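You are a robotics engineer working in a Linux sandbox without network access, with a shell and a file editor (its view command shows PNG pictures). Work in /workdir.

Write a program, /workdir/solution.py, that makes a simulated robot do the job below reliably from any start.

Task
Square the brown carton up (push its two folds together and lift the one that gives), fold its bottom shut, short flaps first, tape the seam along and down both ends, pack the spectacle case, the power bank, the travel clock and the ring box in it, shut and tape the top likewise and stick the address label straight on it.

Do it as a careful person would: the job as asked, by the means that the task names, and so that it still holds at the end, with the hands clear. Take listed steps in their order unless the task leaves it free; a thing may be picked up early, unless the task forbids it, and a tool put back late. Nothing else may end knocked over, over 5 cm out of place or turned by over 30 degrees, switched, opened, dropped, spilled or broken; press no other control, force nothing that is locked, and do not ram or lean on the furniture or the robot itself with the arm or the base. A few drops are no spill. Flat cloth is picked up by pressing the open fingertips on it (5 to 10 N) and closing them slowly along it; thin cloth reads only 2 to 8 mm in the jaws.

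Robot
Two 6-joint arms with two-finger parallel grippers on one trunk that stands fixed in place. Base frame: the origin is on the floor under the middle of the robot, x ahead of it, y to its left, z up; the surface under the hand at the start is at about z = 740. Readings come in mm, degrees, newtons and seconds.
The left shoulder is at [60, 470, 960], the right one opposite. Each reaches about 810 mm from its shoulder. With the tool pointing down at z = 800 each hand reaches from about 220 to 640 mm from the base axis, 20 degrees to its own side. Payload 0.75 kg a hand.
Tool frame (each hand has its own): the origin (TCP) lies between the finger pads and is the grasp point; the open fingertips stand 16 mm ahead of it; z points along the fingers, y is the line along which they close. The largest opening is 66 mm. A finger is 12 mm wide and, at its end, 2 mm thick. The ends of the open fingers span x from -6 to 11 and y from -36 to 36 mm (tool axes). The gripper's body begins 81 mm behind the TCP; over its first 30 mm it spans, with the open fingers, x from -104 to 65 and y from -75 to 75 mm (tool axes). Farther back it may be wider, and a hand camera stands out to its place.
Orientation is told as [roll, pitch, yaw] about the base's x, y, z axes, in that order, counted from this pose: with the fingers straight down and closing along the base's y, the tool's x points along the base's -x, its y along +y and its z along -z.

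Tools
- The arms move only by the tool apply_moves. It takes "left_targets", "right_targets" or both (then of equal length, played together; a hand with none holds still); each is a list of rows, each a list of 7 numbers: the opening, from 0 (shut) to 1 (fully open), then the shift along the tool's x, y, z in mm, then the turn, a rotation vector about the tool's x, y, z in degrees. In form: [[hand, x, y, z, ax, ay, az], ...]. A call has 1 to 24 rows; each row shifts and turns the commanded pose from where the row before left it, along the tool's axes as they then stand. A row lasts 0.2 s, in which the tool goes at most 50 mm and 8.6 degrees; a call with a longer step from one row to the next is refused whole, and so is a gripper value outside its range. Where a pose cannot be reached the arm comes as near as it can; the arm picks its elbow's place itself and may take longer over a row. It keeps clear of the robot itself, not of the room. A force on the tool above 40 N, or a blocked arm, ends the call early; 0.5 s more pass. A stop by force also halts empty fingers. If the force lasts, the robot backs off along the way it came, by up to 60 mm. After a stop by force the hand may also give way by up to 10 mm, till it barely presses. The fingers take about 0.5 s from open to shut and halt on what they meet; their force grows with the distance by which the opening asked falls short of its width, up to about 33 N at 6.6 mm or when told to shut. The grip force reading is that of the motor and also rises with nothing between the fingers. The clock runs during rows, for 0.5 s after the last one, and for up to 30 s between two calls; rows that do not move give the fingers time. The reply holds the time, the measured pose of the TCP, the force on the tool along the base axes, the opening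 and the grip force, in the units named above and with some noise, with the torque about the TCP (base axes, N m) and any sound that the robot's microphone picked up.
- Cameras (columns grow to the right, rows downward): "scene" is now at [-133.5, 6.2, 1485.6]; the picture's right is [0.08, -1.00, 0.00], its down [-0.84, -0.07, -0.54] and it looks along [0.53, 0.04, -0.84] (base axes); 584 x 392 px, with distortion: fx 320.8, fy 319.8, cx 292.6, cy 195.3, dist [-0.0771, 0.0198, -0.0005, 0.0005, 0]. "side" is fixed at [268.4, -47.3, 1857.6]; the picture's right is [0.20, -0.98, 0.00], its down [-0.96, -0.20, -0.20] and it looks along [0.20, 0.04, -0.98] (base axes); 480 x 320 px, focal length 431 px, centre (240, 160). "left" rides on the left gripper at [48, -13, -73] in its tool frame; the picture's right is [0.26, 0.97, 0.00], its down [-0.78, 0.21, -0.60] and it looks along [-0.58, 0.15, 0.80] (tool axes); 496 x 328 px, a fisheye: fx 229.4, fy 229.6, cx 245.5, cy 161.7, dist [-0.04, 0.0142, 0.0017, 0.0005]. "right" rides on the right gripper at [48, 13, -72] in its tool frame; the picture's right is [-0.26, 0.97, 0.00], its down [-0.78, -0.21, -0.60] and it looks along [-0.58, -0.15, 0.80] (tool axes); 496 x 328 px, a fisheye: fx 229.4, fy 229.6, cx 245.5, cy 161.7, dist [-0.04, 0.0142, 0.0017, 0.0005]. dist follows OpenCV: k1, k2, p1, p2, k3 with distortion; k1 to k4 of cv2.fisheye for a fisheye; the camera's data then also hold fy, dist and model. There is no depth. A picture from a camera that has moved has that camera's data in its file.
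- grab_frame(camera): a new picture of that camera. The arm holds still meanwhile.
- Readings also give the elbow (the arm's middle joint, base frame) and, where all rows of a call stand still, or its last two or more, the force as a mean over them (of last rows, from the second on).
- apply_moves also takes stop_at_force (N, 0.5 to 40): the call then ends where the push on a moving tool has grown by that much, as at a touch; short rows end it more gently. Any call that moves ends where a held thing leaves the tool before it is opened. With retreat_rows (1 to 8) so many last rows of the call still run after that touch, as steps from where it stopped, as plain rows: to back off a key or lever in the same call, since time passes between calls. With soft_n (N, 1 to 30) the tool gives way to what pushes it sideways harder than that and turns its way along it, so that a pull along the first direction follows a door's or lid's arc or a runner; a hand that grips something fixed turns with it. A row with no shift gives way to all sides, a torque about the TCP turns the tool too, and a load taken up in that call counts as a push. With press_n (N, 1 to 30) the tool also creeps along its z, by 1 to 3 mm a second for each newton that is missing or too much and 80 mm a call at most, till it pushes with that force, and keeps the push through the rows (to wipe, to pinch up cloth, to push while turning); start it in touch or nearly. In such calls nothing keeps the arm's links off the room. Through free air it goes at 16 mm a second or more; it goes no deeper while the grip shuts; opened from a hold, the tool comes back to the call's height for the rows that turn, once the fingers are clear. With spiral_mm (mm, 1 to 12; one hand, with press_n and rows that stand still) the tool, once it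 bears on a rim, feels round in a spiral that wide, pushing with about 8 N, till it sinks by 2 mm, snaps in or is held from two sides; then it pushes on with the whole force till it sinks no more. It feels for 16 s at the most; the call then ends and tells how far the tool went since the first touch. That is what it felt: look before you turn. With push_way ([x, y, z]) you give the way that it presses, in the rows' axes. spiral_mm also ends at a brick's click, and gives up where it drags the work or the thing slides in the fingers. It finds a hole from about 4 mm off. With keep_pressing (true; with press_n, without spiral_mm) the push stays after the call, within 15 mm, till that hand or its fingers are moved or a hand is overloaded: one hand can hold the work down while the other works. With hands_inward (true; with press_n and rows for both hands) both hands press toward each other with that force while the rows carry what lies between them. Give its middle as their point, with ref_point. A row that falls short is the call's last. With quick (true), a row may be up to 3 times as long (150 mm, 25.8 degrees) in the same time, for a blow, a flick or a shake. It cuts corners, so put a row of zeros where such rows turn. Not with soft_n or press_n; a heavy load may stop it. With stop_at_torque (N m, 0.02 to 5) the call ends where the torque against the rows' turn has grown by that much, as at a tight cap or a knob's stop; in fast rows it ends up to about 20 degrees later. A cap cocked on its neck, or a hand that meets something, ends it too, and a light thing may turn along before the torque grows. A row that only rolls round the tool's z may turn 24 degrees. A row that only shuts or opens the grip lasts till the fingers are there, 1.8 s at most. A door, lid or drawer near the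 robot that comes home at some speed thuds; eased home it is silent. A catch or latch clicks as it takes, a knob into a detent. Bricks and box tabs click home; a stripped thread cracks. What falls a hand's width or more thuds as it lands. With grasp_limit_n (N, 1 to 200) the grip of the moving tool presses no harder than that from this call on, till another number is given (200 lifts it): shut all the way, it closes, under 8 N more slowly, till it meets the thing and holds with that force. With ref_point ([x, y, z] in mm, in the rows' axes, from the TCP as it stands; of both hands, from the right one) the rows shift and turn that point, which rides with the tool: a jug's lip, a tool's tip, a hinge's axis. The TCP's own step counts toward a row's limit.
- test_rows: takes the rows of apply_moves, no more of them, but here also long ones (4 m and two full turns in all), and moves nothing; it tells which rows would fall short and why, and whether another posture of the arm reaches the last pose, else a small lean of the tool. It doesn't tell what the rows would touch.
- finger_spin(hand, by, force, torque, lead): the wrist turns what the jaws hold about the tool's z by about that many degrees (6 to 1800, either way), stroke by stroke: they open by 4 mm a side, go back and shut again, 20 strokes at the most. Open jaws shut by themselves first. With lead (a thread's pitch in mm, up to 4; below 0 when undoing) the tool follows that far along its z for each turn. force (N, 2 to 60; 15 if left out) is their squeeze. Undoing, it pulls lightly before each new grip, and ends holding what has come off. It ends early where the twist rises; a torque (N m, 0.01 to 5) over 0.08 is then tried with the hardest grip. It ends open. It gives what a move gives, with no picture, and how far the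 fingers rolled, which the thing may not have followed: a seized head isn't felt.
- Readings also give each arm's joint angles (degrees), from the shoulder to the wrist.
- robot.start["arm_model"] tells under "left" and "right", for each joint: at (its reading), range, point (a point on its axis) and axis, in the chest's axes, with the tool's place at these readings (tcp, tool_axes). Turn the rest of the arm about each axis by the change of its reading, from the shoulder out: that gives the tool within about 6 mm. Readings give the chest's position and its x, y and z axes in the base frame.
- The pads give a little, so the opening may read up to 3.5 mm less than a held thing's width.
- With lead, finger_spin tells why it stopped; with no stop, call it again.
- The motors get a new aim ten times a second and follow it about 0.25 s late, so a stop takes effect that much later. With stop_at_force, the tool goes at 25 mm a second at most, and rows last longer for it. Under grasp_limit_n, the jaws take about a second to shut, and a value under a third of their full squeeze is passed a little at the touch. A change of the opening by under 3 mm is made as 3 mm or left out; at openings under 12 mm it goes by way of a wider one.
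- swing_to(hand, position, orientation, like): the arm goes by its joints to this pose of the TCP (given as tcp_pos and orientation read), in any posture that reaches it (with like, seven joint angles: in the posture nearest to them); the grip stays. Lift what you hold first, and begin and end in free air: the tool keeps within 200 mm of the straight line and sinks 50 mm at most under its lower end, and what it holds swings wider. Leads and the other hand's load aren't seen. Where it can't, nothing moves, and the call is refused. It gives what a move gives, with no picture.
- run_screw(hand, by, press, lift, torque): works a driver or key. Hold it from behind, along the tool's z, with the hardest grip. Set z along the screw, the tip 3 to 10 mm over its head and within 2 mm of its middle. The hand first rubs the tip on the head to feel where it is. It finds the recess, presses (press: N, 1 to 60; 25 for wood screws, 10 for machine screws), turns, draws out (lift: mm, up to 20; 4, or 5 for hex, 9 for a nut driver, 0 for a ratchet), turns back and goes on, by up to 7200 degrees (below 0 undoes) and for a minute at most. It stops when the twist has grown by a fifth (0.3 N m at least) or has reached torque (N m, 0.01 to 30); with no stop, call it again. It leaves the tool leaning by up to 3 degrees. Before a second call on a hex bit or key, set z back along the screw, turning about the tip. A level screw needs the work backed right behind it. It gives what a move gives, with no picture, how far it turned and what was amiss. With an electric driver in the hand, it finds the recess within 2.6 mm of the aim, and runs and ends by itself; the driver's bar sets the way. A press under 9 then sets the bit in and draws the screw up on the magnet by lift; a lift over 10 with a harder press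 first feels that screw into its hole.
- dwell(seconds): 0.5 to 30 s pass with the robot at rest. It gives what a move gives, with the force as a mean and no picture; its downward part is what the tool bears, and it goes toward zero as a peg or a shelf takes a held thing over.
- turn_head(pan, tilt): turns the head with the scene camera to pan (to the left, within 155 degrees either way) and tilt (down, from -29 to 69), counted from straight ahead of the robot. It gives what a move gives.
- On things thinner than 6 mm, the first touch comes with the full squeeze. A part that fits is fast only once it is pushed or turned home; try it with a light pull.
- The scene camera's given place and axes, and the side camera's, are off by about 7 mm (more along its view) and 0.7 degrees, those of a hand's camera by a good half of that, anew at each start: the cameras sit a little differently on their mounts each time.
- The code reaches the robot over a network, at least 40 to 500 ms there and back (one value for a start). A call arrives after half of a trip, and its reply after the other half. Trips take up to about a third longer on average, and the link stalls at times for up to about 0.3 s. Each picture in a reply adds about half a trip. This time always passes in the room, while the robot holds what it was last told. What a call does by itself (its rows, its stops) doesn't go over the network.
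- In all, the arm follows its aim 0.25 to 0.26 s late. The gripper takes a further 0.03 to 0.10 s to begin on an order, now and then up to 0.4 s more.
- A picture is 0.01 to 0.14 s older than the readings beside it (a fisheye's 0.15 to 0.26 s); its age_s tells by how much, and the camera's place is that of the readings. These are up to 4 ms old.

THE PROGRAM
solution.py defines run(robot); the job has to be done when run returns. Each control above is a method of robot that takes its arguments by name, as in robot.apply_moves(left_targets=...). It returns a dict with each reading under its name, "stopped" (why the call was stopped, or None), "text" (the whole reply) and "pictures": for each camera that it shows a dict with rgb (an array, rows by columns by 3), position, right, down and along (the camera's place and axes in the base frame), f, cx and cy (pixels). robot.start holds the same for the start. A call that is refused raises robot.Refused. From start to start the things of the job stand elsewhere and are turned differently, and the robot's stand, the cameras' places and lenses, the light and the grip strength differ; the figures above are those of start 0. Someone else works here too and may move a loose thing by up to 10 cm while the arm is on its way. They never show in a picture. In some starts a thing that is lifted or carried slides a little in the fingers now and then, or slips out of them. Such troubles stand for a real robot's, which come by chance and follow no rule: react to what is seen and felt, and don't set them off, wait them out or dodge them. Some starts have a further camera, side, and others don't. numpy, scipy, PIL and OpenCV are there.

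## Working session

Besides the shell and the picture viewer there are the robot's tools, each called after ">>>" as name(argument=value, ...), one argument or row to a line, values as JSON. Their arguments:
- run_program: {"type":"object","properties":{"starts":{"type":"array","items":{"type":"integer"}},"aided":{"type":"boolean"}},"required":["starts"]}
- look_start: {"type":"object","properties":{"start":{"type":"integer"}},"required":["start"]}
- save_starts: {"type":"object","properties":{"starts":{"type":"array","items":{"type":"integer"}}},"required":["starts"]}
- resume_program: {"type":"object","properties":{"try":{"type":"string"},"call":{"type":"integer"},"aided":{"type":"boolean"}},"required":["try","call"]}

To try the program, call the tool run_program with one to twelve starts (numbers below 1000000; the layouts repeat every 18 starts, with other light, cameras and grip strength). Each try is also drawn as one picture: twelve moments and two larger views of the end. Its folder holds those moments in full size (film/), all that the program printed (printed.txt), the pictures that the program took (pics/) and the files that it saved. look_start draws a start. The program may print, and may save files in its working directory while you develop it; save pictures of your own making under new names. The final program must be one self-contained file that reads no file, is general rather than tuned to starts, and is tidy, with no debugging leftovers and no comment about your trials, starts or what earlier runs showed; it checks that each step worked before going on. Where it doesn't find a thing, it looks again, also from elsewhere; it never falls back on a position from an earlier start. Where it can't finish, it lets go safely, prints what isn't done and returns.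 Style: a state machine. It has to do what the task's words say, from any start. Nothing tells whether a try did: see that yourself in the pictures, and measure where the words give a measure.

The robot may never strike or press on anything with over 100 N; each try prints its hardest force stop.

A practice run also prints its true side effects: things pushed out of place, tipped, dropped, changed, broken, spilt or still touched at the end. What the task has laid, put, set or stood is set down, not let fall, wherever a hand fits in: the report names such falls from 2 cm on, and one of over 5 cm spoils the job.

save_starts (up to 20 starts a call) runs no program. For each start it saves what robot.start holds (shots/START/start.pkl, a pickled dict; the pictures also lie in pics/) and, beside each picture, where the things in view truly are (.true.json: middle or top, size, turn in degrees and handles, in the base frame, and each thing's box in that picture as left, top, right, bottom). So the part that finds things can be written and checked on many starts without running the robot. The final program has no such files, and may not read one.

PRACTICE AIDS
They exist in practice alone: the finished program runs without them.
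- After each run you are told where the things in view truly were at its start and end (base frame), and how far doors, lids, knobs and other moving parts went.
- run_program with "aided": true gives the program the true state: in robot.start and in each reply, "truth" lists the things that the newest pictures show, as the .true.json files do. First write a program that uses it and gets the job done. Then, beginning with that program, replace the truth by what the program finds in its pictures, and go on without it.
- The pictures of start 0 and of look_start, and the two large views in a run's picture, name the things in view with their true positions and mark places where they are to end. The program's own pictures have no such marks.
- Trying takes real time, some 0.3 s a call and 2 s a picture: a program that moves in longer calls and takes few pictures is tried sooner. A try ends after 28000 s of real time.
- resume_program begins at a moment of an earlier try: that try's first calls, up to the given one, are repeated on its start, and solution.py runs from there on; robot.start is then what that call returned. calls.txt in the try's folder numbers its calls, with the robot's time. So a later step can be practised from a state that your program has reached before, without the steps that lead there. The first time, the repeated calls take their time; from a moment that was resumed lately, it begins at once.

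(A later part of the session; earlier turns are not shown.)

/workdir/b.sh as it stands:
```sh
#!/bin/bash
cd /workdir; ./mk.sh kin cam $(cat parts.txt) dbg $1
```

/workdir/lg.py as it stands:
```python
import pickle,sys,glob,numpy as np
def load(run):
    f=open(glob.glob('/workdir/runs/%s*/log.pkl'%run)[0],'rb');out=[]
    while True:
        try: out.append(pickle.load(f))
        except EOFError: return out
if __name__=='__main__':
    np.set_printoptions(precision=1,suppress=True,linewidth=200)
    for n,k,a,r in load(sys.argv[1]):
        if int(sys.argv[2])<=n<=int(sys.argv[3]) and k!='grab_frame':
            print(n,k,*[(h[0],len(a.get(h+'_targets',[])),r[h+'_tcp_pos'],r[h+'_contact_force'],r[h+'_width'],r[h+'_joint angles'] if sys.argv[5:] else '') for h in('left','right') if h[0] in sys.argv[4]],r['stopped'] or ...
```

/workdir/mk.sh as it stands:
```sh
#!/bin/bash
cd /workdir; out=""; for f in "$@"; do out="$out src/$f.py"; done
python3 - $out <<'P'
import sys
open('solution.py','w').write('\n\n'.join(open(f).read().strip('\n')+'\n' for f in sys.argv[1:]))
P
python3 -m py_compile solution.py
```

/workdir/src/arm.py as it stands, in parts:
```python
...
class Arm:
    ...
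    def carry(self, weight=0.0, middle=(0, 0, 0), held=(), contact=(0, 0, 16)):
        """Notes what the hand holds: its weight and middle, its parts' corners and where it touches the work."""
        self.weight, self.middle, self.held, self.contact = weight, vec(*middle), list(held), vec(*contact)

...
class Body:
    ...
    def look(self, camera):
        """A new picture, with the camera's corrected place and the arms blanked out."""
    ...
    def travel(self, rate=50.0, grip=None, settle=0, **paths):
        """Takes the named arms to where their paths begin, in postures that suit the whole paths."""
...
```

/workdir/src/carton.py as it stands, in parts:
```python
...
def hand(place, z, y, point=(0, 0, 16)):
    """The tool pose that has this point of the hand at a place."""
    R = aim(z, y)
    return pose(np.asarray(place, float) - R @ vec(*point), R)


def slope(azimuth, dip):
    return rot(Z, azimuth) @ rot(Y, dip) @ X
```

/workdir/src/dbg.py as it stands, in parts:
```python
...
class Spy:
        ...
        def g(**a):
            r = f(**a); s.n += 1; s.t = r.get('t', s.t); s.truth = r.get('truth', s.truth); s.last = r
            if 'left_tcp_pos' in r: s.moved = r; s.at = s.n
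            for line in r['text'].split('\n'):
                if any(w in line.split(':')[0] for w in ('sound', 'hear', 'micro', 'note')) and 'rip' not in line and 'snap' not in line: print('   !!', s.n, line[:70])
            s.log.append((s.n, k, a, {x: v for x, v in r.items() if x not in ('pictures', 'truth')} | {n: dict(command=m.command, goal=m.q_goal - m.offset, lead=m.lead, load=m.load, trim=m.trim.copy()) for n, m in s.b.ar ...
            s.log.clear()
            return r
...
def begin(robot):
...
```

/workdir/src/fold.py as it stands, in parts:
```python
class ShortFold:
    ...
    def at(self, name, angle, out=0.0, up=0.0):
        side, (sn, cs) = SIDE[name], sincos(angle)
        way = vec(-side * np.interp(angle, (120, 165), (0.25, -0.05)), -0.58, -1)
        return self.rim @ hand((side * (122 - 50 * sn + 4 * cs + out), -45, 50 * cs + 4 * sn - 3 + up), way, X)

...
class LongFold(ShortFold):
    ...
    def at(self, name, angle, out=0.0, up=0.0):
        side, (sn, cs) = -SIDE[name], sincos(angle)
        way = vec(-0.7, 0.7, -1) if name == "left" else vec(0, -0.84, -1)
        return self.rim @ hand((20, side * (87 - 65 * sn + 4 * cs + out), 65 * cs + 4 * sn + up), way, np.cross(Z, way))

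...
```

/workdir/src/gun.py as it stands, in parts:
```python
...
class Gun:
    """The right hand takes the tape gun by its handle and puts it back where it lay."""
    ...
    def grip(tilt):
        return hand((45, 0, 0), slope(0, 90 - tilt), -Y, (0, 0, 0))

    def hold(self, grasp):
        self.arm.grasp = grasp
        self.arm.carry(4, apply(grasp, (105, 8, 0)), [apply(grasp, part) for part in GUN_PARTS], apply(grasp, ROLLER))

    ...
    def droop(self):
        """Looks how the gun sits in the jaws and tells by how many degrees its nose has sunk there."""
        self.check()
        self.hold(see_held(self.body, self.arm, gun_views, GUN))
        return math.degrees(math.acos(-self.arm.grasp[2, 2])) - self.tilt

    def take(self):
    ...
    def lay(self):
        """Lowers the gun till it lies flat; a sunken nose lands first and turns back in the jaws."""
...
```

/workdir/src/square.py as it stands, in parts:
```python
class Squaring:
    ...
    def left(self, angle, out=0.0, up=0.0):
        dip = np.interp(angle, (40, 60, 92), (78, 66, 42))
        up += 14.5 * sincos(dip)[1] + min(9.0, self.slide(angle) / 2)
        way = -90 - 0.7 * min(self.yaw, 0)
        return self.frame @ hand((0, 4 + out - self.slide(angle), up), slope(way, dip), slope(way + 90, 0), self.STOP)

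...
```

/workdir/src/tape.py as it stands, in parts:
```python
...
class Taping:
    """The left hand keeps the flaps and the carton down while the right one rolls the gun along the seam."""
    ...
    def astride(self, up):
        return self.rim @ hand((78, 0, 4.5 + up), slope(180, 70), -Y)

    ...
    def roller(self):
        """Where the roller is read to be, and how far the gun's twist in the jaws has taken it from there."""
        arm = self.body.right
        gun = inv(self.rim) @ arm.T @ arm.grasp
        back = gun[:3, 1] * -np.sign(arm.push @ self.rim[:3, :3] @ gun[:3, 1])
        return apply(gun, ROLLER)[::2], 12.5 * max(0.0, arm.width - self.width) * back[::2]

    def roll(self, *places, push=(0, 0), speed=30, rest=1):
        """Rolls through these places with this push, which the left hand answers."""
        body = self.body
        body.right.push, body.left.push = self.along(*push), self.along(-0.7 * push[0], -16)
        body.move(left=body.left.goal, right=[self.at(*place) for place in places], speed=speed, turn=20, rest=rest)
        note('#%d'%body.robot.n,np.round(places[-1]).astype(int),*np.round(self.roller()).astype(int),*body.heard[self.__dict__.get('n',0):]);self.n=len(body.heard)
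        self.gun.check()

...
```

```bash
cd /workdir; cat > tl.sh <<'E'
#!/bin/bash
# tl.sh RUN N : tape log, compact
grep '^#\|heard\|tape \[' runs/$1/notes.txt | sed 's/  */ /g;s/\[ /[/g;s/\[0 0\]//;s/ rip/r/g;s/ snap/S/g;s/[][]//g' | head -${2:-100} | cut -c1-44 | paste -d'|' - - -
E
chmod +x tl.sh; ./tl.sh 095_start57 66; echo; ./tl.sh 095_start63 24;  python3 lg.py 095_start57 226 231 r | cut -c1-120
```

```text
#217 -148 -52 -32 -149 -53 |#218 -137 -52 -32 -138 -57 |#219 -136 -52 -32 -136 -56 
#220 -136 -49 -32 -128 -52 -11 -7|#221 -128 -44 -32 -123 -48 -18 -11|#222 -123 -25 -32 -117 -32 -28 -17r
#223 -117 -2 -32 -113 -10 -33 -20|#224 -113 22 -32 -110 14 -37 -23|#225 -136 4 -32 -138 3 
#227 -113 10 5 -126 11 |#228 -99 10 5 -120 13 Sr|#229 -91 10 5 -114 13 
#230 -91 12 5 -113 12 -15 2|#231 -20 13 8 -26 14 -69 11|#279 -148 -52 -32 -148 -51 
#280 -137 -52 -32 -139 -55 |#281 -136 -52 -32 -136 -54 |#282 -136 -51 -32 -127 -53 -13 -8
#283 -127 -45 -32 -122 -47 -20 -13|#284 -122 -26 -32 -116 -31 -29 -18|#285 -116 -2 -32 -112 -8 -35 -21
#286 -112 21 -32 -109 15 -41 -25|#287 -136 4 -32 -136 4 |#289 -113 10 5 -128 13 r
#290 -97 10 5 -99 18 r|#291 -97 12 5 -97 18 |#292 -20 13 8 -22 18 rr
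#298 120 13 12 116 18 rrrr|#299 121 13 25 127 12 |#301 132 -7 60 136 -8 
#302 136 -8 60 133 -7 |#303 133 -9 60 122 -9 9 -15r|#304 122 2 60 116 0 16 -28
#305 116 2 60 113 0 18 -30|#306 113 -9 60 110 -12 21 -35r|#307 110 -16 60 107 -17 22 -36
#308 107 -15 50 104 -20 29 -33S|#309 165 -52 30 167 -54 |#310 190 60 16 191 60 
 heard rrrrrrrrrrs| tape 20 20 20 20 20 19 18 19 19 19 18| tape 21 18 19
 tape 1 0 1|#371 -148 -52 -32 -147 -50 |#372 -137 -52 -32 -139 -54 
#373 -136 -52 -32 -136 -52 |#374 -136 -52 -32 -126 -55 -14 -9|#375 -126 -44 -32 -120 -47 -22 -14
#376 -120 -23 -32 -114 -28 -32 -20|#377 -114 -1 -32 -110 -6 -37 -23|#378 -110 22 -32 -106 16 -44 -27
#379 -136 4 -32 -136 5 |#381 -113 10 5 -127 12 |#382 -98 10 5 -99 18 r
#383 -98 12 5 -97 18 r|#384 -20 13 8 -20 18 rr|#390 120 13 12 118 18 rrrr
#391 121 13 25 125 15 |#393 132 -7 60 135 -7 |#394 136 -8 60 133 -6 
#395 133 -9 60 122 -7 9 -15r|#396 122 1 60 117 0 15 -25|#397 117 -2 60 113 -2 18 -30
#398 113 -11 60 111 -11 20 -32r|#399 111 -21 60 109 -20 22 -36|#400 109 -18 50 105 -23 29 -33S

#223 -148 -52 -32 -147 -53 |#224 -137 -52 -32 -137 -56 |#225 -136 -52 -32 -131 -54 
#226 -131 -51 -32 -121 -52 -13 -8|#227 -121 -45 -32 -119 -50 -16 -10|#228 -119 -25 -32 -114 -30 -26 -16r
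#229 -114 -4 -32 -111 -10 -34 -21r|#230 -111 20 -32 -108 15 -41 -24|#231 -136 4 -32 -136 3 
#233 -113 10 5 -117 15 |#234 -108 10 5 -106 15 r|#235 -108 12 5 -106 15 
#236 -20 13 8 -20 15 rr|#242 120 13 12 118 15 rrrr|#243 121 13 25 126 11 
#245 132 -7 60 134 -11 |#246 136 -8 60 132 -9 |#247 132 -8 60 123 -10 7 -13r
#248 123 3 60 117 1 16 -28|#249 117 2 60 114 -1 20 -34|#250 114 -5 60 112 -8 22 -38
#251 112 -14 60 111 -16 24 -41r|#252 111 -11 50 106 -18 33 -39S|#253 165 -52 30 167 -53 
226 apply_moves ('r', 24, [514.6, -159.8, 1110.6], [18.8, 5.6, 1.9], 22.0, '') 
227 apply_moves ('r', 15, [474.2, -130.7, 1122.1], [16.6, 6.6, 3.5], 22.0, '') 
228 apply_moves ('r', 6, [465.2, -126.3, 1124.0], [2.7, -4.8, -6.0], 22.3, '') 
229 apply_moves ('r', 4, [459.4, -122.5, 1124.6], [5.0, -2.3, -0.8], 23.0, '') 
230 apply_moves ('r', 4, [458.1, -123.2, 1123.1], [-1.6, -7.2, -2.6], 23.0, '') 
231 apply_moves ('r', 15, [386.2, -69.7, 1127.7], [6.4, 5.4, 4.6], 27.4, '') 
```

```bash
cd /workdir; ls runs/095_start54/k_take_gun*; cat > src/e47.py <<'E'
def run(robot):
    j,state=begin(robot);b=j.body;g=j.gun;arm=b.right;first=True
    for a,h,t in TRIALS:
        Gun.grip=staticmethod(lambda tilt,a=a,h=h,t=t: hand((a,0,h),slope(0,90-t),-Y,(0,0,0)))
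        try:
            g.take();g.tilt=t;w=Taping(b,j.carton,g)
            b.travel(rate=35,right=[w.at(*p) for p in w.COURSE]);d=g.droop();w.width=arm.width
            seat=(arm.grasp@g.grip(0))[:3,3]
            if first: b.left.carry();b.travel(grip={"left":1},left=[w.astride(75),w.astride(0)]);w.hold();first=False
            w.roll((-150,-45,-28),speed=40);w.roll((-139,-45,-28),speed=10);x=-138;o=[]
            for f in (3,4,5,5,6,6,7,7,8,8,10,10):
                w.roll((x,-45,-28),push=(f,0),speed=20,rest=2);x=w.roller()[0][0];o.append('%d:%d/%.1f'%(f,x+136.5,arm.width-w.width))
                if arm.width-w.width>3.3: break
            b.look('right');print((a,h,t),'droop %.0f'%d,seat[::2].round(),*o)
            w.roll((-150,-45,-28));w.roll((-172,-20,-20));g.lay()
        except Failed as e: print((a,h,t),'FAILED',e,b.robot.n);break
TRIALS=[(45,0,45),(35,0,45),(25,0,45),(45,-5,45),(35,-6,46),(51,0,46),(45,4,48)]
E
./b.sh e47; python3 mock.py 095_start54 $(ls runs/095_start54/k_take_gun* | sed 's/.*_//;s/.pkl//' | sort -n | head -1) 2>&1 | tail -3 | cut -c1-150
```

```text
runs/095_start54/k_take_gun_201.pkl
runs/095_start54/k_take_gun_236.pkl
runs/095_start54/k_take_gun_267.pkl
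runs/095_start54/k_take_gun_299.pkl
(45, 0, 45) droop 1 [-0. -1.] 3:-1/0.0 4:-1/0.0 5:-1/0.0 5:-1/0.0 6:-1/0.0 6:-1/0.0 7:-1/0.0 7:-1/0.0 8:-1/0.0 8:-1/0.0 10:-1/0.0 10:-1/0.0
(35, 0, 45) FAILED the tape gun is not in the hand 265
mock done t=649 calls=66
```

```bash
cd /workdir; cat b.sh; cat parts.txt; wc -l src/*.py | tail -70; cat src/e47.py
```

```text
#!/bin/bash
cd /workdir; ./mk.sh kin cam $(cat parts.txt) dbg $1
see arm cal carton square carry fold gun tape goods label job
   356 src/arm.py
   114 src/cal.py
    57 src/cam.py
   107 src/carry.py
    70 src/carton.py
    84 src/dbg.py
    10 src/e27.py
    13 src/e28.py
     2 src/e29.py
     2 src/e30.py
    12 src/e31.py
    20 src/e32.py
    22 src/e33.py
     4 src/e34.py
    27 src/e35.py
     2 src/e36.py
    14 src/e37.py
     2 src/e38.py
     6 src/e39.py
     7 src/e40.py
     8 src/e41.py
    15 src/e42.py
    14 src/e43.py
     5 src/e44.py
    11 src/e45.py
     2 src/e46.py
    17 src/e47.py
    63 src/fold.py
   142 src/goods.py
    95 src/gun.py
   213 src/job.py
   179 src/kin.py
    87 src/label.py
    19 src/main.py
   200 src/see.py
   110 src/square.py
   131 src/tape.py
  2242 total
def run(robot):
    j,state=begin(robot);b=j.body;g=j.gun;arm=b.right;first=True
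    for a,h,t in TRIALS:
        Gun.grip=staticmethod(lambda tilt,a=a,h=h,t=t: hand((a,0,h),slope(0,90-t),-Y,(0,0,0)))
        try:
            g.take();g.tilt=t;w=Taping(b,j.carton,g)
            b.travel(rate=35,right=[w.at(*p) for p in w.COURSE]);d=g.droop();w.width=arm.width
            seat=(arm.grasp@g.grip(0))[:3,3]
            if first: b.left.carry();b.travel(grip={"left":1},left=[w.astride(75),w.astride(0)]);w.hold();first=False
            w.roll((-150,-45,-28),speed=40);w.roll((-139,-45,-28),speed=10);x=-138;o=[]
            for f in (3,4,5,5,6,6,7,7,8,8,10,10):
                w.roll((x,-45,-28),push=(f,0),speed=20,rest=2);x=w.roller()[0][0];o.append('%d:%d/%.1f'%(f,x+136.5,arm.width-w.width))
                if arm.width-w.width>3.3: break
            b.look('right');print((a,h,t),'droop %.0f'%d,seat[::2].round(),*o)
            w.roll((-150,-45,-28));w.roll((-172,-20,-20));g.lay()
        except Failed as e: print((a,h,t),'FAILED',e,b.robot.n);break
TRIALS=[(45,0,45),(35,0,45),(25,0,45),(45,-5,45),(35,-6,46),(51,0,46),(45,4,48)]
```

```bash
cd /workdir; cat src/gun.py src/tape.py
```

```text
GUN = ([(np.eye(4), vec(66, *half)) for half in ((11, 9), (9, 13), (5, 15))] + prism(pose((127, 27, 0)), 54, 25)
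       + prism(pose((127, 27, 24.5)), 38, 1))
GUN_PARTS = [vec((-64, 0, 0), (64, 0, 0)).repeat(8, 0) + 16 * np.tile(CORNERS, (2, 1)),
             vec(127, 27, 0) + CORNERS * (50, 50, 27), vec(210, -20, 0) + CORNERS * (34, 24, 29)]
ROLLER = vec(232, -31, 0)


def gun_views(body, picture):
    """The handle with the orange roll, and the red handle with the roll's hub."""
    red, yellow, _ = against_card(body, picture)
    return [(picture, ramp(red + yellow, -0.05, 0.25), *range(11)), (picture, ramp(red, 0.3, 0.55), 0, 1, 2, *range(11, 19))]


def gun_lying(x, y, yaw):
    return pose((x, y, TABLE + 29), rot(Z, yaw))


def see_gun(body, picture, guess=None):
    """Where the tape gun lies, as the middle of its handle and the way to its nose, or None."""
    views = gun_views(body, picture)
    if guess is None:
        red_parts = [(np.eye(4), vec(64, 11, 1))] + prism(pose((127, 27, 0)), 36, 1, 3)
        guess = locate(views[1][:2], red_parts, TABLE + 45, range(0, 360, 6), PLAN[..., 1] < 150)[:3]
    reaches = (8, 5, 3, 3) if picture.camera == "scene" else (24, 12, 6, 3)
    fit = Fit(lambda x: (placed(gun_lying(*x), GUN), None), views, guess, (10, 10, 5), reaches)
    (print if fit.share < 0.45 else note)('  gun', picture.camera, fit.x.round(1), '%.2f/%d' % (fit.share, fit.agreed))
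    return fit.x if fit.share > 0.33 else None


class Gun:
    """The right hand takes the tape gun by its handle and puts it back where it lay."""

    def __init__(self, body):
        self.body, self.arm = body, body.right
        self.place = self.tilt = None

    @staticmethod
    def grip(tilt):
        return hand((45, 0, 0), slope(0, 90 - tilt), -Y, (0, 0, 0))

    def hold(self, grasp):
        self.arm.grasp = grasp
        self.arm.carry(4, apply(grasp, (105, 8, 0)), [apply(grasp, part) for part in GUN_PARTS], apply(grasp, ROLLER))

    def holds(self):
        return self.place is not None and self.arm.grip == 0 and 18 < self.arm.width < 27

    def check(self):
        if not self.holds():
            raise Failed("the tape gun is not in the hand")

    def droop(self):
        """Looks how the gun sits in the jaws and tells by how many degrees its nose has sunk there."""
        self.check()
        self.hold(see_held(self.body, self.arm, gun_views, GUN))
        return math.degrees(math.acos(-self.arm.grasp[2, 2])) - self.tilt

    def take(self):
        body, place = self.body, self.body.seek("tape gun", "right", lambda picture: see_gun(self.body, picture))
        self.arm.carry()
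        self.tilt = max((40, 34, 28), key=lambda tilt: min(
            10, body.rate("right", [gun_lying(*place) @ self.grip(tilt)], ("carton", "tools"))))
        grip = gun_lying(*place) @ self.grip(self.tilt); note('  tilt', self.tilt, place.round())
        body.travel(grip={"right": 1}, right=[shifted(grip, 90 * Z), grip])
        for height, limit in ((90, 25), (45, 10)):
            body.move(right=shifted(grip, height * Z), speed=60)
            seen = see_gun(body, body.look("right"), place)
            if seen is None or np.linalg.norm(seen - place) > limit:
                raise Failed("the tape gun was moved")
            place, grip = seen, gun_lying(*seen) @ self.grip(self.tilt)
        body.move(right=grip, speed=30, settle=1.5)
        self.place = place if self.place is None else self.place
        body.jaws("right", 0, 6)
        self.check()
        self.hold(inv(self.grip(self.tilt)))
        for height, speed in ((30, 30), (120, 70)):
            body.move(right=shifted(grip, height * Z), speed=speed)
            self.check()

    def lay(self):
        """Lowers the gun till it lies flat; a sunken nose lands first and turns back in the jaws."""
        body, lying = self.body, gun_lying(*self.place)
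        body.travel(rate=35, right=[shifted(lying, by * Z) @ self.grip(self.tilt) for by in (130, 0)])
        droop = max(0.0, self.droop() - 3)
        down = lying @ inv(self.arm.grasp) @ pose((0, 0, 0), rot(Y, -droop))
        body.move(right=shifted(down, (16 + 3.3 * droop) * Z), speed=50, settle=2.5)
        self.check()
        body.move(right=shifted(down, -2 * Z), speed=8, stop_at_force=38)
        if self.arm.T[2, 3] > down[2, 3] + 15:
            raise Failed("something is in the tape gun's place")
        self.place = None
        self.arm.carry()
        body.jaws("right", 0, 3)
        body.jaws("right", 0.8, 4)
        body.move(right=shifted(down, 90 * Z), speed=60)
def gun_at(rim, x, z, lean, y=0.0):
    """The gun with its roller at a place on the seam's plane and its handle leaning ahead."""
    sn, cs = sincos(lean)
    nose = vec(-sn, 0, -cs)
    return rim @ pose((x, y, z), np.column_stack([nose, np.cross(Y, nose), Y])) @ pose(-ROLLER)


class Taping:
    """The left hand keeps the flaps and the carton down while the right one rolls the gun along the seam."""

    WALL = 136.5
    COURSE = ((-172, -20, -20), (-146, -52, -32), (-136, 4, -32), (-113, 10, 5), (120, 13, 12), (134, 1, 60),
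              (136, -54, 60), (165, -52, 30), (190, 60, 16))

    def __init__(self, body, carton, gun):
        self.body, self.rim, self.gun, self.width = body, carton.rim, gun, body.right.width

    def at(self, x, z, lean):
        return gun_at(self.rim, x, z, lean) @ inv(self.body.right.grasp)

    def astride(self, up):
        return self.rim @ hand((78, 0, 4.5 + up), slope(180, 70), -Y)

    def beside(self, up):
        return self.rim @ hand((45, -68 - 0.3 * up, 4.5 + up), slope(90, 69), X)

    def along(self, x, z):
        return self.rim[:3, :3] @ vec(x, 0, z)

    def hover(self):
        body = self.body
        body.left.carry()
        body.travel(rate=35, right=[self.at(*place) for place in self.COURSE])
        if not 25 < self.gun.tilt + self.gun.droop() < 52:
            raise Failed("the tape gun has turned in the hand")
        self.width = body.right.width
        body.travel(grip={"left": 1}, left=[self.astride(75), self.astride(0)])

    def hold(self):
        body = self.body
        body.move(left=self.astride(50), speed=60, settle=2)
        for up, force in ((30, 3), (12, 7), (0, 11), (0, 16)):
            body.left.push = -force * Z
            body.move(left=self.astride(up), speed=25, rest=1)

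    def step_aside(self):
        body = self.body
        body.left.push = np.zeros(3)
        between = shifted(self.astride(40), self.rim[:3, :3] @ (20, -90, 0))
        body.move(left=[self.astride(0), self.astride(25), between, self.beside(35), self.beside(8)], speed=70, turn=40)
        body.move(left=self.beside(0), speed=10, rest=0)
        body.left.push = -15 * Z
        body.move(left=self.beside(0), rest=4)

    def roller(self):
        """Where the roller is read to be, and how far the gun's twist in the jaws has taken it from there."""
        arm = self.body.right
        gun = inv(self.rim) @ arm.T @ arm.grasp
        back = gun[:3, 1] * -np.sign(arm.push @ self.rim[:3, :3] @ gun[:3, 1])
        return apply(gun, ROLLER)[::2], 12.5 * max(0.0, arm.width - self.width) * back[::2]

    def roll(self, *places, push=(0, 0), speed=30, rest=1):
        """Rolls through these places with this push, which the left hand answers."""
        body = self.body
        body.right.push, body.left.push = self.along(*push), self.along(-0.7 * push[0], -16)
        body.move(left=body.left.goal, right=[self.at(*place) for place in places], speed=speed, turn=20, rest=rest)
        note('#%d'%body.robot.n,np.round(places[-1]).astype(int),*np.round(self.roller()).astype(int),*body.heard[self.__dict__.get('n',0):]);self.n=len(body.heard)
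        self.gun.check()

    def wall(self, side, stages):
        """Presses the roller on an end wall and rolls it through these heights and leans, feeling for the wall."""
        x, slack = side * self.WALL, 0.0
        for (z, lean), force in [(stages[0], 4)] + [(stage, 8) for stage in stages[:1] + stages]:
            self.roll((x, z + slack, lean), push=(-side * force, 0), speed=20, rest=2)
            read, twist = self.roller()
            x, slack = read[0], slack + 0.7 * (z - read[1] - twist[1])
            if lean < stages[0][1] and self.body.heard[-1:] == ["snap"]:
                return
            if abs(x + twist[0] - side * self.WALL) > 30:
                raise Failed("the roller did not meet the wall")

    def climb(self):
        """Takes the roller from the first wall over the edge onto the flaps."""
        x = -113
        self.roll((-136, 4, -32), speed=20)
        self.roll((-131, 12, -20), (-121, 13, -5), (x, 10, 5), speed=20)
        for _ in range(3):
            if self.roller()[0][0] < -116:
                x += -112 - self.roller()[0][0]
                self.roll((x, 10, 5), speed=20, rest=2)
        if self.roller()[0][0] > -116:
            self.roll((x, 12, 5), push=(0, -10), rest=3)
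        if self.body.right.push[2] == 0 or self.roller()[0][0] < -122:
            raise Failed("the roller did not get over the edge")

    def tape(self):
        body = self.body
        body.heard.clear()
        self.hold()
        self.roll((-148, -52, -32), speed=40)
        self.roll((-137, -52, -32), speed=15)
        self.wall(-1, [(z, -32) for z in (-52, -38, -22, -4)])
        self.climb()
        self.roll((-20, 13, 8), push=(0.5, -10))
        self.step_aside()
        self.roll((120, 13, 12), push=(0, -10), rest=2)
        self.roll((121, 13, 25), speed=15)
        self.roll((130, 10, 45), (134, 1, 60), (132, -7, 60), speed=20)
        self.wall(1, [(z, 60) for z in (-8, -22, -38, -52)] + [(-52, lean) for lean in (50, 43, 39, 36)])
        self.roll((165, -52, 30))
        self.roll((185, -30, 18), (190, 60, 16))
        body.left.push = np.zeros(3)
        body.move(left=[self.beside(0), self.beside(60)], speed=50)


def shows_tape(picture, rim, points):
    """Whether the card is redder at these points of the seam than to both sides of them."""
    pixels = np.array([picture.project(apply(rim, np.add(points, y * Y))) for y in (0, -50, 50)])
    red = sample(tint(picture)[..., 0], pixels)
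    shown = np.all([picture.shows(row) for row in pixels], 0)
    note('  tape', (100 * (red[0] - red[1:].mean(0))[shown]).round().astype(int))
    return shown.sum() > 1 and (red[0] - red[1:].mean(0))[shown].min() > 0.08


def is_taped(body, carton):
    """Looks at the seam and at both ends."""
    rim, picture = carton.rim, body.look("scene")
    ends = {side: [(124 * side, 0, z) for z in (-12, -22, -32)] for side in (-1, 1)}
    if not all(shows_tape(picture, rim, part) for part in ([(x, 0, 2) for x in range(-105, 106, 21)], ends[1])):
        return False
    return shows_tape(body.peer("right", apply(rim, (-260, 0, 100)), apply(rim, ends[-1][1])), rim, ends[-1])
```

```bash
cd /workdir; cat src/arm.py
```

```text
GIVE = vec(0.38, 0.187, 0.105, 0.6, 0.55, 2.0)
PLAY = vec(0.15, 0.55, 0.24, 0.09, 0.16, 0.17)
RUB = vec(0.08, 0.068, 0.037, 0.1, 0.1, 0.2)
OPENING = 66.0
TICK = 0.2
PARK = vec(5, -8, 92)
REST = vec(-10, -20, 80, 0, 90, 0)
HAND_POINTS = np.array([(x, y * side, z) for side in (-1, 1) for x, y, z in (
    (0, 35, 16), (-28, 55, -50), (26, 55, -50), (-25, 75, -81), (25, 75, -81), (-25, 75, -105), (25, 75, -105),
    (65, 25, -73), (65, 25, -95), (-104, 25, -95), (-104, 25, -145), (-28, 28, -200), (28, 28, -200))], float)


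def gap(points, frame, half):
    """How far points lie outside a box; negative inside it."""
    beyond = np.abs((points - frame[:3, 3]) @ frame[:3, :3]) - half
    return np.linalg.norm(np.maximum(beyond, 0), axis=1) + np.minimum(beyond.max(1), 0)


class Failed(Exception):
    """A step did not work out."""


class Arm:
    """One arm in true coordinates: its commands allow for the joints' offsets, sag and friction."""

    def __init__(self, name, reply):
        self.name = name
        self.kin = self.nominal = Kinematics(name)
        self.offset, self.mount = np.zeros(6), np.eye(4)
        self.read(reply)
        self.grip = round(self.width / OPENING, 2)
        self.push = np.zeros(3)
        self.carry()
        self.anchor()

    def read(self, reply):
        n = self.name
        self.sensed = pose(reply[n + "_tcp_pos"], from_rpy(reply[n + "_orientation"]))
        self.angles = np.delete(reply[n + "_joint angles"], 2)
        self.q = self.angles + self.offset
        self.T = self.kin.fk(self.q) @ inv(self.nominal.fk(self.angles)) @ self.sensed
        self.width = reply[n + "_width"]
        self.force = vec(*reply.get(n + "_mean force", reply[n + "_contact_force"]))

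    def carry(self, weight=0.0, middle=(0, 0, 0), held=(), contact=(0, 0, 16)):
        """Notes what the hand holds: its weight and middle, its parts' corners and where it touches the work."""
        self.weight, self.middle, self.held, self.contact = weight, vec(*middle), list(held), vec(*contact)

    def anchor(self, command=None):
        """Starts anew from a known command, or from the likely one where a stop has changed it."""
        self.sure = command is not None
        sag = GIVE * self.kin.effort(self.q, [(self.middle, self.weight * Z)])
        self.command = command.copy() if self.sure else self.nominal.fk(self.angles + sag)
        self.goal, self.q_goal, self.still = self.T.copy(), self.q.copy(), 0
        self.load, self.trim, self.lead = np.zeros(3), np.zeros(6), np.zeros(6)
        self.bent = self.nominal.ik(self.command, self.angles)[0] + self.offset

    def adjust(self, errors):
        """Takes over the errors of the six joints, of the camera's mount and of the arm's base."""
        change = errors[:6] - self.offset
        self.offset, self.mount, self.kin = errors[:6], nudge(errors[6:12]), Kinematics(self.name, errors[12:17])
        self.q, self.q_goal, self.bent = self.q + change, self.q_goal + change, self.bent + change
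        self.T, self.goal = self.kin.fk(self.q), self.kin.fk(self.q_goal)

    def lag(self):
        return self.goal[:3, 3] - self.T[:3, 3]

    def row(self, goal, grip):
        if goal.ndim == 1:
            q, short, goal = goal, 0, self.kin.fk(goal)
        else:
            q, short = self.kin.ik(goal, self.q_goal)
        if (short > 1 or (q < LOW).any() or (q > HIGH).any()) and not self.__dict__.get('warned'): print('LIMIT', self.name, q, round(short))
        self.warned = short > 1 or (q < LOW).any() or (q > HIGH).any()
        change = self.push - self.load
        self.load = self.load + change * min(1.0, 5.0 / max(np.linalg.norm(change), 1e-9))
        torque = self.kin.effort(q, [(self.middle, self.weight * Z), (self.contact, self.load)])
        bent, band = q + GIVE * torque + self.trim, PLAY + RUB * np.abs(torque)
        self.still = self.still + 1 if np.abs(bent - self.bent).max() < 1e-3 else 0
        self.lead = np.clip(self.lead + 6 * (bent - self.bent) / band, -1, 1) * (self.still < 2)
        self.goal, self.q_goal, self.bent, self.grip = goal, q, bent, grip
        step = inv(self.command) @ self.nominal.fk(bent + self.lead * band - self.offset)
        shift, turn = step[:3, 3], rotvec(step[:3, :3])
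        scale = min(1.0, 49.5 / max(np.linalg.norm(shift), 1e-9), 8.5 / max(np.linalg.norm(turn), 1e-9))
        self.command = self.command @ pose(shift * scale, from_rotvec(turn * scale))
        return [float(v) for v in (grip, *(shift * scale), *(turn * scale))]

    def correct(self):
        self.trim += np.clip(0.7 * (self.q_goal - self.kin.ik(self.T, self.q)[0]), -1, 1)


class Body:
    """Both arms and the cameras."""

    def __init__(self, robot):
        self.robot = robot
        self.arms = {name: Arm(name, robot.start) for name in SIDE}
        self.left, self.right = self.arms["left"], self.arms["right"]
        self.head, self.card, self.heard = np.eye(4), {}, []
        self.obstacles = {"deck": (pose((0, 0, 733)), vec(180, 700, 100)),
                          "wall": (pose((0, -840, 1000)), vec(1000, 200, 600)),
                          "leaflet": (pose((815, 0, 840)), vec(100, 200, 200)),
                          "goods": (pose((500, 420, 675)), vec(250, 250, 100)),
                          "tools": (pose((550, -500, 715)), vec(250, 230, 100))}

    def update(self, reply):
        for arm in self.arms.values():
            arm.read(reply)
        self.heard += re.findall(r"\w+", " ".join(re.findall("^heard:(.*)", reply["text"], re.M)))
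        return reply

    def wait(self, seconds):
        self.update(self.robot.dwell(seconds=seconds))

    def look(self, camera):
        """A new picture, with the camera's corrected place and the arms blanked out."""
        if camera in self.arms:
            self.wait(0.5)
        picture = Picture(self.robot.grab_frame(camera=camera)["pictures"][camera])
        picture.camera, picture.given = camera, picture.T
        if camera in self.arms:
            arm = self.arms[camera]
            picture.angles = arm.angles
            picture.given = inv(arm.nominal.fk(arm.angles)) @ picture.T
            picture.T = arm.kin.fk(arm.q) @ picture.given @ arm.mount
        else:
            picture.T = picture.T @ self.head
        for arm in self.arms.values():
            T, joints, _ = arm.kin.chain(arm.q)
            for side in (-1, 1):
                hide(picture, apply(T, finger_points(arm.width, side)), 7 if arm.name == camera else 3)
            for part in arm.held:
                hide(picture, apply(T, part))
            if arm.name != camera:
                hide(picture, apply(T, HAND_POINTS[HAND_POINTS[:, 2] < -60]))
                for a, b in (joints[1:3], joints[2:4]):
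                    for p in np.linspace(a, b, 5):
                        hide(picture, p + 42 * CORNERS)
        return picture

    def peer(self, name, eye, target):
        """A picture of a target that a hand's camera takes from eye."""
        way, lens = unit(np.subtract(target, eye)), aim((-0.45, 0.13 * SIDE[name], 0.88), Y)
        turns = [rot(way, roll) @ aim(way, X) @ lens.T for roll in range(0, 360, 20)]
        poses = [pose(eye - R @ (48, -13 * SIDE[name], -72.5), R) for R in turns]
        self.travel(grip={name: 1}, **{name: max(poses, key=lambda T: min(self.rate(name, [T], ()), 20) - T[2, 2])})
        return self.look(name)

    def seek(self, what, name, see):
        """What see finds in the head's picture or, failing that, in those of a hand over its side of the table."""
        found = see(self.look("scene"))
        for x, y in ((300, 380), (420, 250), (420, 480)):
            if found is None:
                found = see(self.peer(name, vec(x, y * SIDE[name], 1180), (x + 120, y * SIDE[name], 740)))
        if found is None:
            raise Failed("the %s is not in sight" % what)
        return found

    def play(self, steps, knocks=1, **options):
        """Runs lists of (pose, grip) for one arm or both; False where a stop that was asked for ended them."""
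        count = max(len(s) for s in steps.values())
        steps = {name: s + s[-1:] * (count - len(s)) for name, s in steps.items()}
        for first in range(0, count, 24):
            rows = {name + "_targets": [self.arms[name].row(*step) for step in s[first:first + 24]]
                    for name, s in steps.items()}
            reply = self.update(self.robot.apply_moves(**rows, **options))
            why = reply["stopped"] or ""
            if not why and "out of reach" not in reply["text"]:
                continue
            print(self.robot.n, why[11:95] or 'out of reach')
            row = re.search(r"row (\d+)", why)
            done = min(first + (int(row.group(1)) if row else 24), count) - 1
            rest = {name: steps[name][done:] if name in steps else [(arm.goal, arm.grip)]
                    for name, arm in self.arms.items()}
            for arm in self.arms.values():
                arm.anchor()
            if "stop_at_force" in options:
                return False
            return self.resume(rest, knocks if re.search("force|blocked", why or "blocked") else 0)
        return True

    def resume(self, steps, knocks):
        """Goes on gently after a knock that has left the hands close to their way."""
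        for name, rest in steps.items():
            arm, (goal, grip) = self.arms[name], rest[0]
            goal = arm.kin.fk(goal) if goal.ndim == 1 else goal
            if not knocks or distance(arm.T, goal) > 30:
                self.left.push = self.right.push = np.zeros(3)
                raise Failed("an arm was stopped")
            steps[name] = [(blend(arm.T, goal, s), grip) for s in np.linspace(0, 1, 12)] + rest + rest[-1:] * 2
        return self.play(steps, knocks - 1)

    def opening(self, name, grip):
        grip = grip.get(name) if isinstance(grip, dict) else grip
        return self.arms[name].grip if grip is None else grip

    def move(self, speed=120.0, turn=30.0, rest=2, grip=None, settle=0, **paths):
        """Moves the named arms together through their poses."""
        options = {k: paths.pop(k) for k in list(paths) if k not in SIDE}
        paths = {n: [self.arms[n].goal] + (list(p) if isinstance(p, list) else [p]) for n, p in paths.items()}
        legs = max(len(p) for p in paths.values())
        paths = {n: p + p[-1:] * (legs - len(p)) for n, p in paths.items()}
        times = [0.0]
        for i in range(1, legs):
            times.append(times[-1] + max(1e-3, *(max(
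                np.linalg.norm(p[i][:3, 3] - p[i - 1][:3, 3]) / speed,
                np.linalg.norm(rotvec(p[i - 1][:3, :3].T @ p[i][:3, :3])) / turn) for p in paths.values())))
        count = int(math.ceil(times[-1] / TICK))
        where = np.interp(np.arange(1, count + 1) / count * times[-1], times, np.arange(legs))
        steps = {}
        for n, p in paths.items():
            g = self.opening(n, grip)
            poses = [blend(p[min(int(w), legs - 2)], p[min(int(w), legs - 2) + 1], w - min(int(w), legs - 2))
                     for w in where]
            steps[n] = [(T, g) for T in poses + poses[-1:] * rest]
        done = self.play(steps, **options)
        if done and settle:
            self.settle(*paths, within=settle)
        return done

    def travel(self, rate=50.0, grip=None, settle=0, **paths):
        """Takes the named arms to where their paths begin, in postures that suit the whole paths."""
        ends = {}
        for n, path in paths.items():
            arm, path = self.arms[n], path if isinstance(path, list) else [path]
            ends[n], room = (path[0], 90) if path[0].ndim == 1 else arm.kin.plan(path, arm.q_goal)
            if room < 6: (print if room < 2 else note)('ROOM', n, round(room), ends[n].round())
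            arm.trim[:] = 0
        flips = [n for n, q in ends.items() if q[4] * self.arms[n].q_goal[4] < 0]
        self.steer({n: np.r_[PARK, self.arms[n].q_goal[3:]] for n in flips}, rate, grip)
        for n in flips:
            self.swing(n, np.r_[PARK, ends[n][3:]])
        self.steer(ends, rate, grip)
        if settle:
            self.settle(*paths, within=settle)

    def steer(self, ends, rate, grip):
        routes = [self.route(self.arms[n], q) for n, q in ends.items()]
        for leg in zip(*routes):
            self.joints(dict(zip(ends, leg)), rate, grip)

    def route(self, arm, end):
        """The shortest of some joint paths by two waypoints that keeps off the obstacles."""
        start, checked = arm.q_goal, {}
        tips = [(arm.kin.fk(q), self.clearance(arm, q)) for q in (start, end)]

        def waypoints(q):
            lifted = [arm.kin.lifted(q, up, back) for up in (50, 110, 200) for back in (0, 90)]
            return [q] + lifted + [np.r_[PARK, q[3:]]]

        def spare(a, b):
            key = a.tobytes() + b.tobytes()
            if key not in checked:
                stages = np.linspace(a, b, 2 + int(np.abs((a - b) * vec(3, 3, 2, 1, 1, 1)).max() / 8))
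                checked[key] = min(self.clearance(arm, q) + 6 - min(
                    38, *(free + 0.25 * distance(T, arm.kin.fk(q)) for T, free in tips)) for q in stages)
            return checked[key]

        ways = [(a, b, end) for a in waypoints(start) for b in waypoints(end)]
        ways.sort(key=lambda w: sum(np.abs((a - b) * vec(2, 2, 1.6, 1, 1, 1)).max() + 10 * (a != b).any()
                                    for a, b in zip((start,) + w, w)))
        for way in ways:
            if all(spare(a, b) >= 0 for a, b in ((start, way[0]), way[1:], way[:2])):
                return way
        way = max(ways, key=lambda w: min(spare(a, b) for a, b in zip((start,) + w, w)))
        tight(self, arm, (start,) + way, spare)
        return way

    def rate(self, name, path, ignore=("carton",)):
        """The least room that an arm has on a path, from its joints' limits and from obstacles."""
        arm = self.arms[name]
        q, room = arm.kin.plan(path)
        for T in path if room > 0 else ():
            q = arm.kin.ik(T, q)[0]
            room = min(room, self.clearance(arm, q, ignore) + 5)
        return room

    def clearance(self, arm, q, ignore=()):
        """The least distance from an arm with these joints to the things it has to keep off."""
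        T, joints, axes = arm.kin.chain(q)
        forearm = np.vstack([np.linspace(joints[3], joints[2], 6) - 30 * Z, joints[3] + 38 * SIDE[arm.name] * Y])
        behind_elbow = joints[2] + 100 * np.cross(unit(joints[2] - joints[1]), axes[1])
        points = np.vstack([apply(T, np.vstack([HAND_POINTS, *arm.held])), forearm, behind_elbow])
        gaps = [gap(points, *box).min() for key, box in self.obstacles.items() if key not in ignore]
        return min(gaps + [points[:, 2].min() - 740])

    def joints(self, ends, rate=50.0, grip=None):
        sweep = max(np.abs((q - self.arms[n].q_goal) * vec(2, 2, 1.6, 1, 1, 1)).max() for n, q in ends.items())
        turn = max(np.abs(q - self.arms[n].q_goal).sum() for n, q in ends.items())
        if sweep < 1:
            return
        shares = np.linspace(0, 1, int(math.ceil(max(sweep * 1.3, turn * 0.9) / rate / TICK)) + 2)[1:]
        steps = {}
        for n, q in ends.items():
            arm = self.arms[n]
            stages = [arm.q_goal + s * (q - arm.q_goal) for s in shares]
            steps[n] = [(s, self.opening(n, grip)) for s in stages + stages[-1:] * 2]
        self.play(steps)
        for n, q in ends.items():
            if np.abs(self.arms[n].q - q).max() > 6:
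                print('POSTURE', n, self.arms[n].q, q)
                self.swing(n, q)

    def swing(self, name, q):
        arm = self.arms[name]
        aimed = q + GIVE * arm.kin.effort(q, [(arm.middle, arm.weight * Z)]) - arm.offset
        T = arm.nominal.fk(aimed)
        reply = self.update(self.robot.swing_to(hand=name, position=T[:3, 3].tolist(),
                                                orientation=to_rpy(T[:3, :3]).tolist(),
                                                like=np.insert(aimed, 2, 0).tolist()))
        if reply["stopped"] or np.abs(arm.q - q).max() > 6:
            for each in self.arms.values():
                each.anchor()
            raise Failed("the %s arm did not reach its posture" % name)
        arm.anchor(T)
        arm.goal, arm.q_goal = arm.kin.fk(q), q.copy()

    def back_off(self):
        """Stops pushing and lifts the hands until they are clear of things."""
        for arm in self.arms.values():
            arm.push = np.zeros(3)
        for _ in range(3):
            near = [arm for arm in self.arms.values() if self.clearance(arm, arm.q, ("wall",)) < 15]
            if near:
                self.joints({arm.name: arm.kin.lifted(arm.q_goal, 40, 0) for arm in near}, rate=15)

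    def withdraw(self, *names):
        """Takes arms out of the way and out of the scene camera's view."""
        names = names or SIDE
        self.travel(**{name: REST for name in names})
        for name in names:
            if not self.arms[name].sure:
                self.swing(name, REST)

    def settle(self, *names, within=1.5):
        for _ in range(4):
            off = [self.arms[n] for n in names if np.linalg.norm(self.arms[n].lag()) > within]
            if not off:
                return
            for arm in off:
                arm.correct()
            self.play({arm.name: [(arm.goal, arm.grip)] * 3 for arm in off})

    def bear(self, most, **ways):
        """Pushes the harder along these ways, up to a force, the more the hands fall short of their poses."""
        for _ in range(4):
            short = {n: self.arms[n].lag() @ way for n, way in ways.items()}
            if max(short.values()) < 2:
                return
            for n, way in ways.items():
                self.arms[n].push = self.arms[n].push + way * np.clip(0.7 * short[n], 0, most - self.arms[n].push @ way)
            self.move(rest=3, **{n: self.arms[n].goal for n in ways})

    def jaws(self, name, grip, rows=3, **options):
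        self.play({name: [(self.arms[name].goal, grip)] * rows}, **options)
        return self.arms[name].width
```

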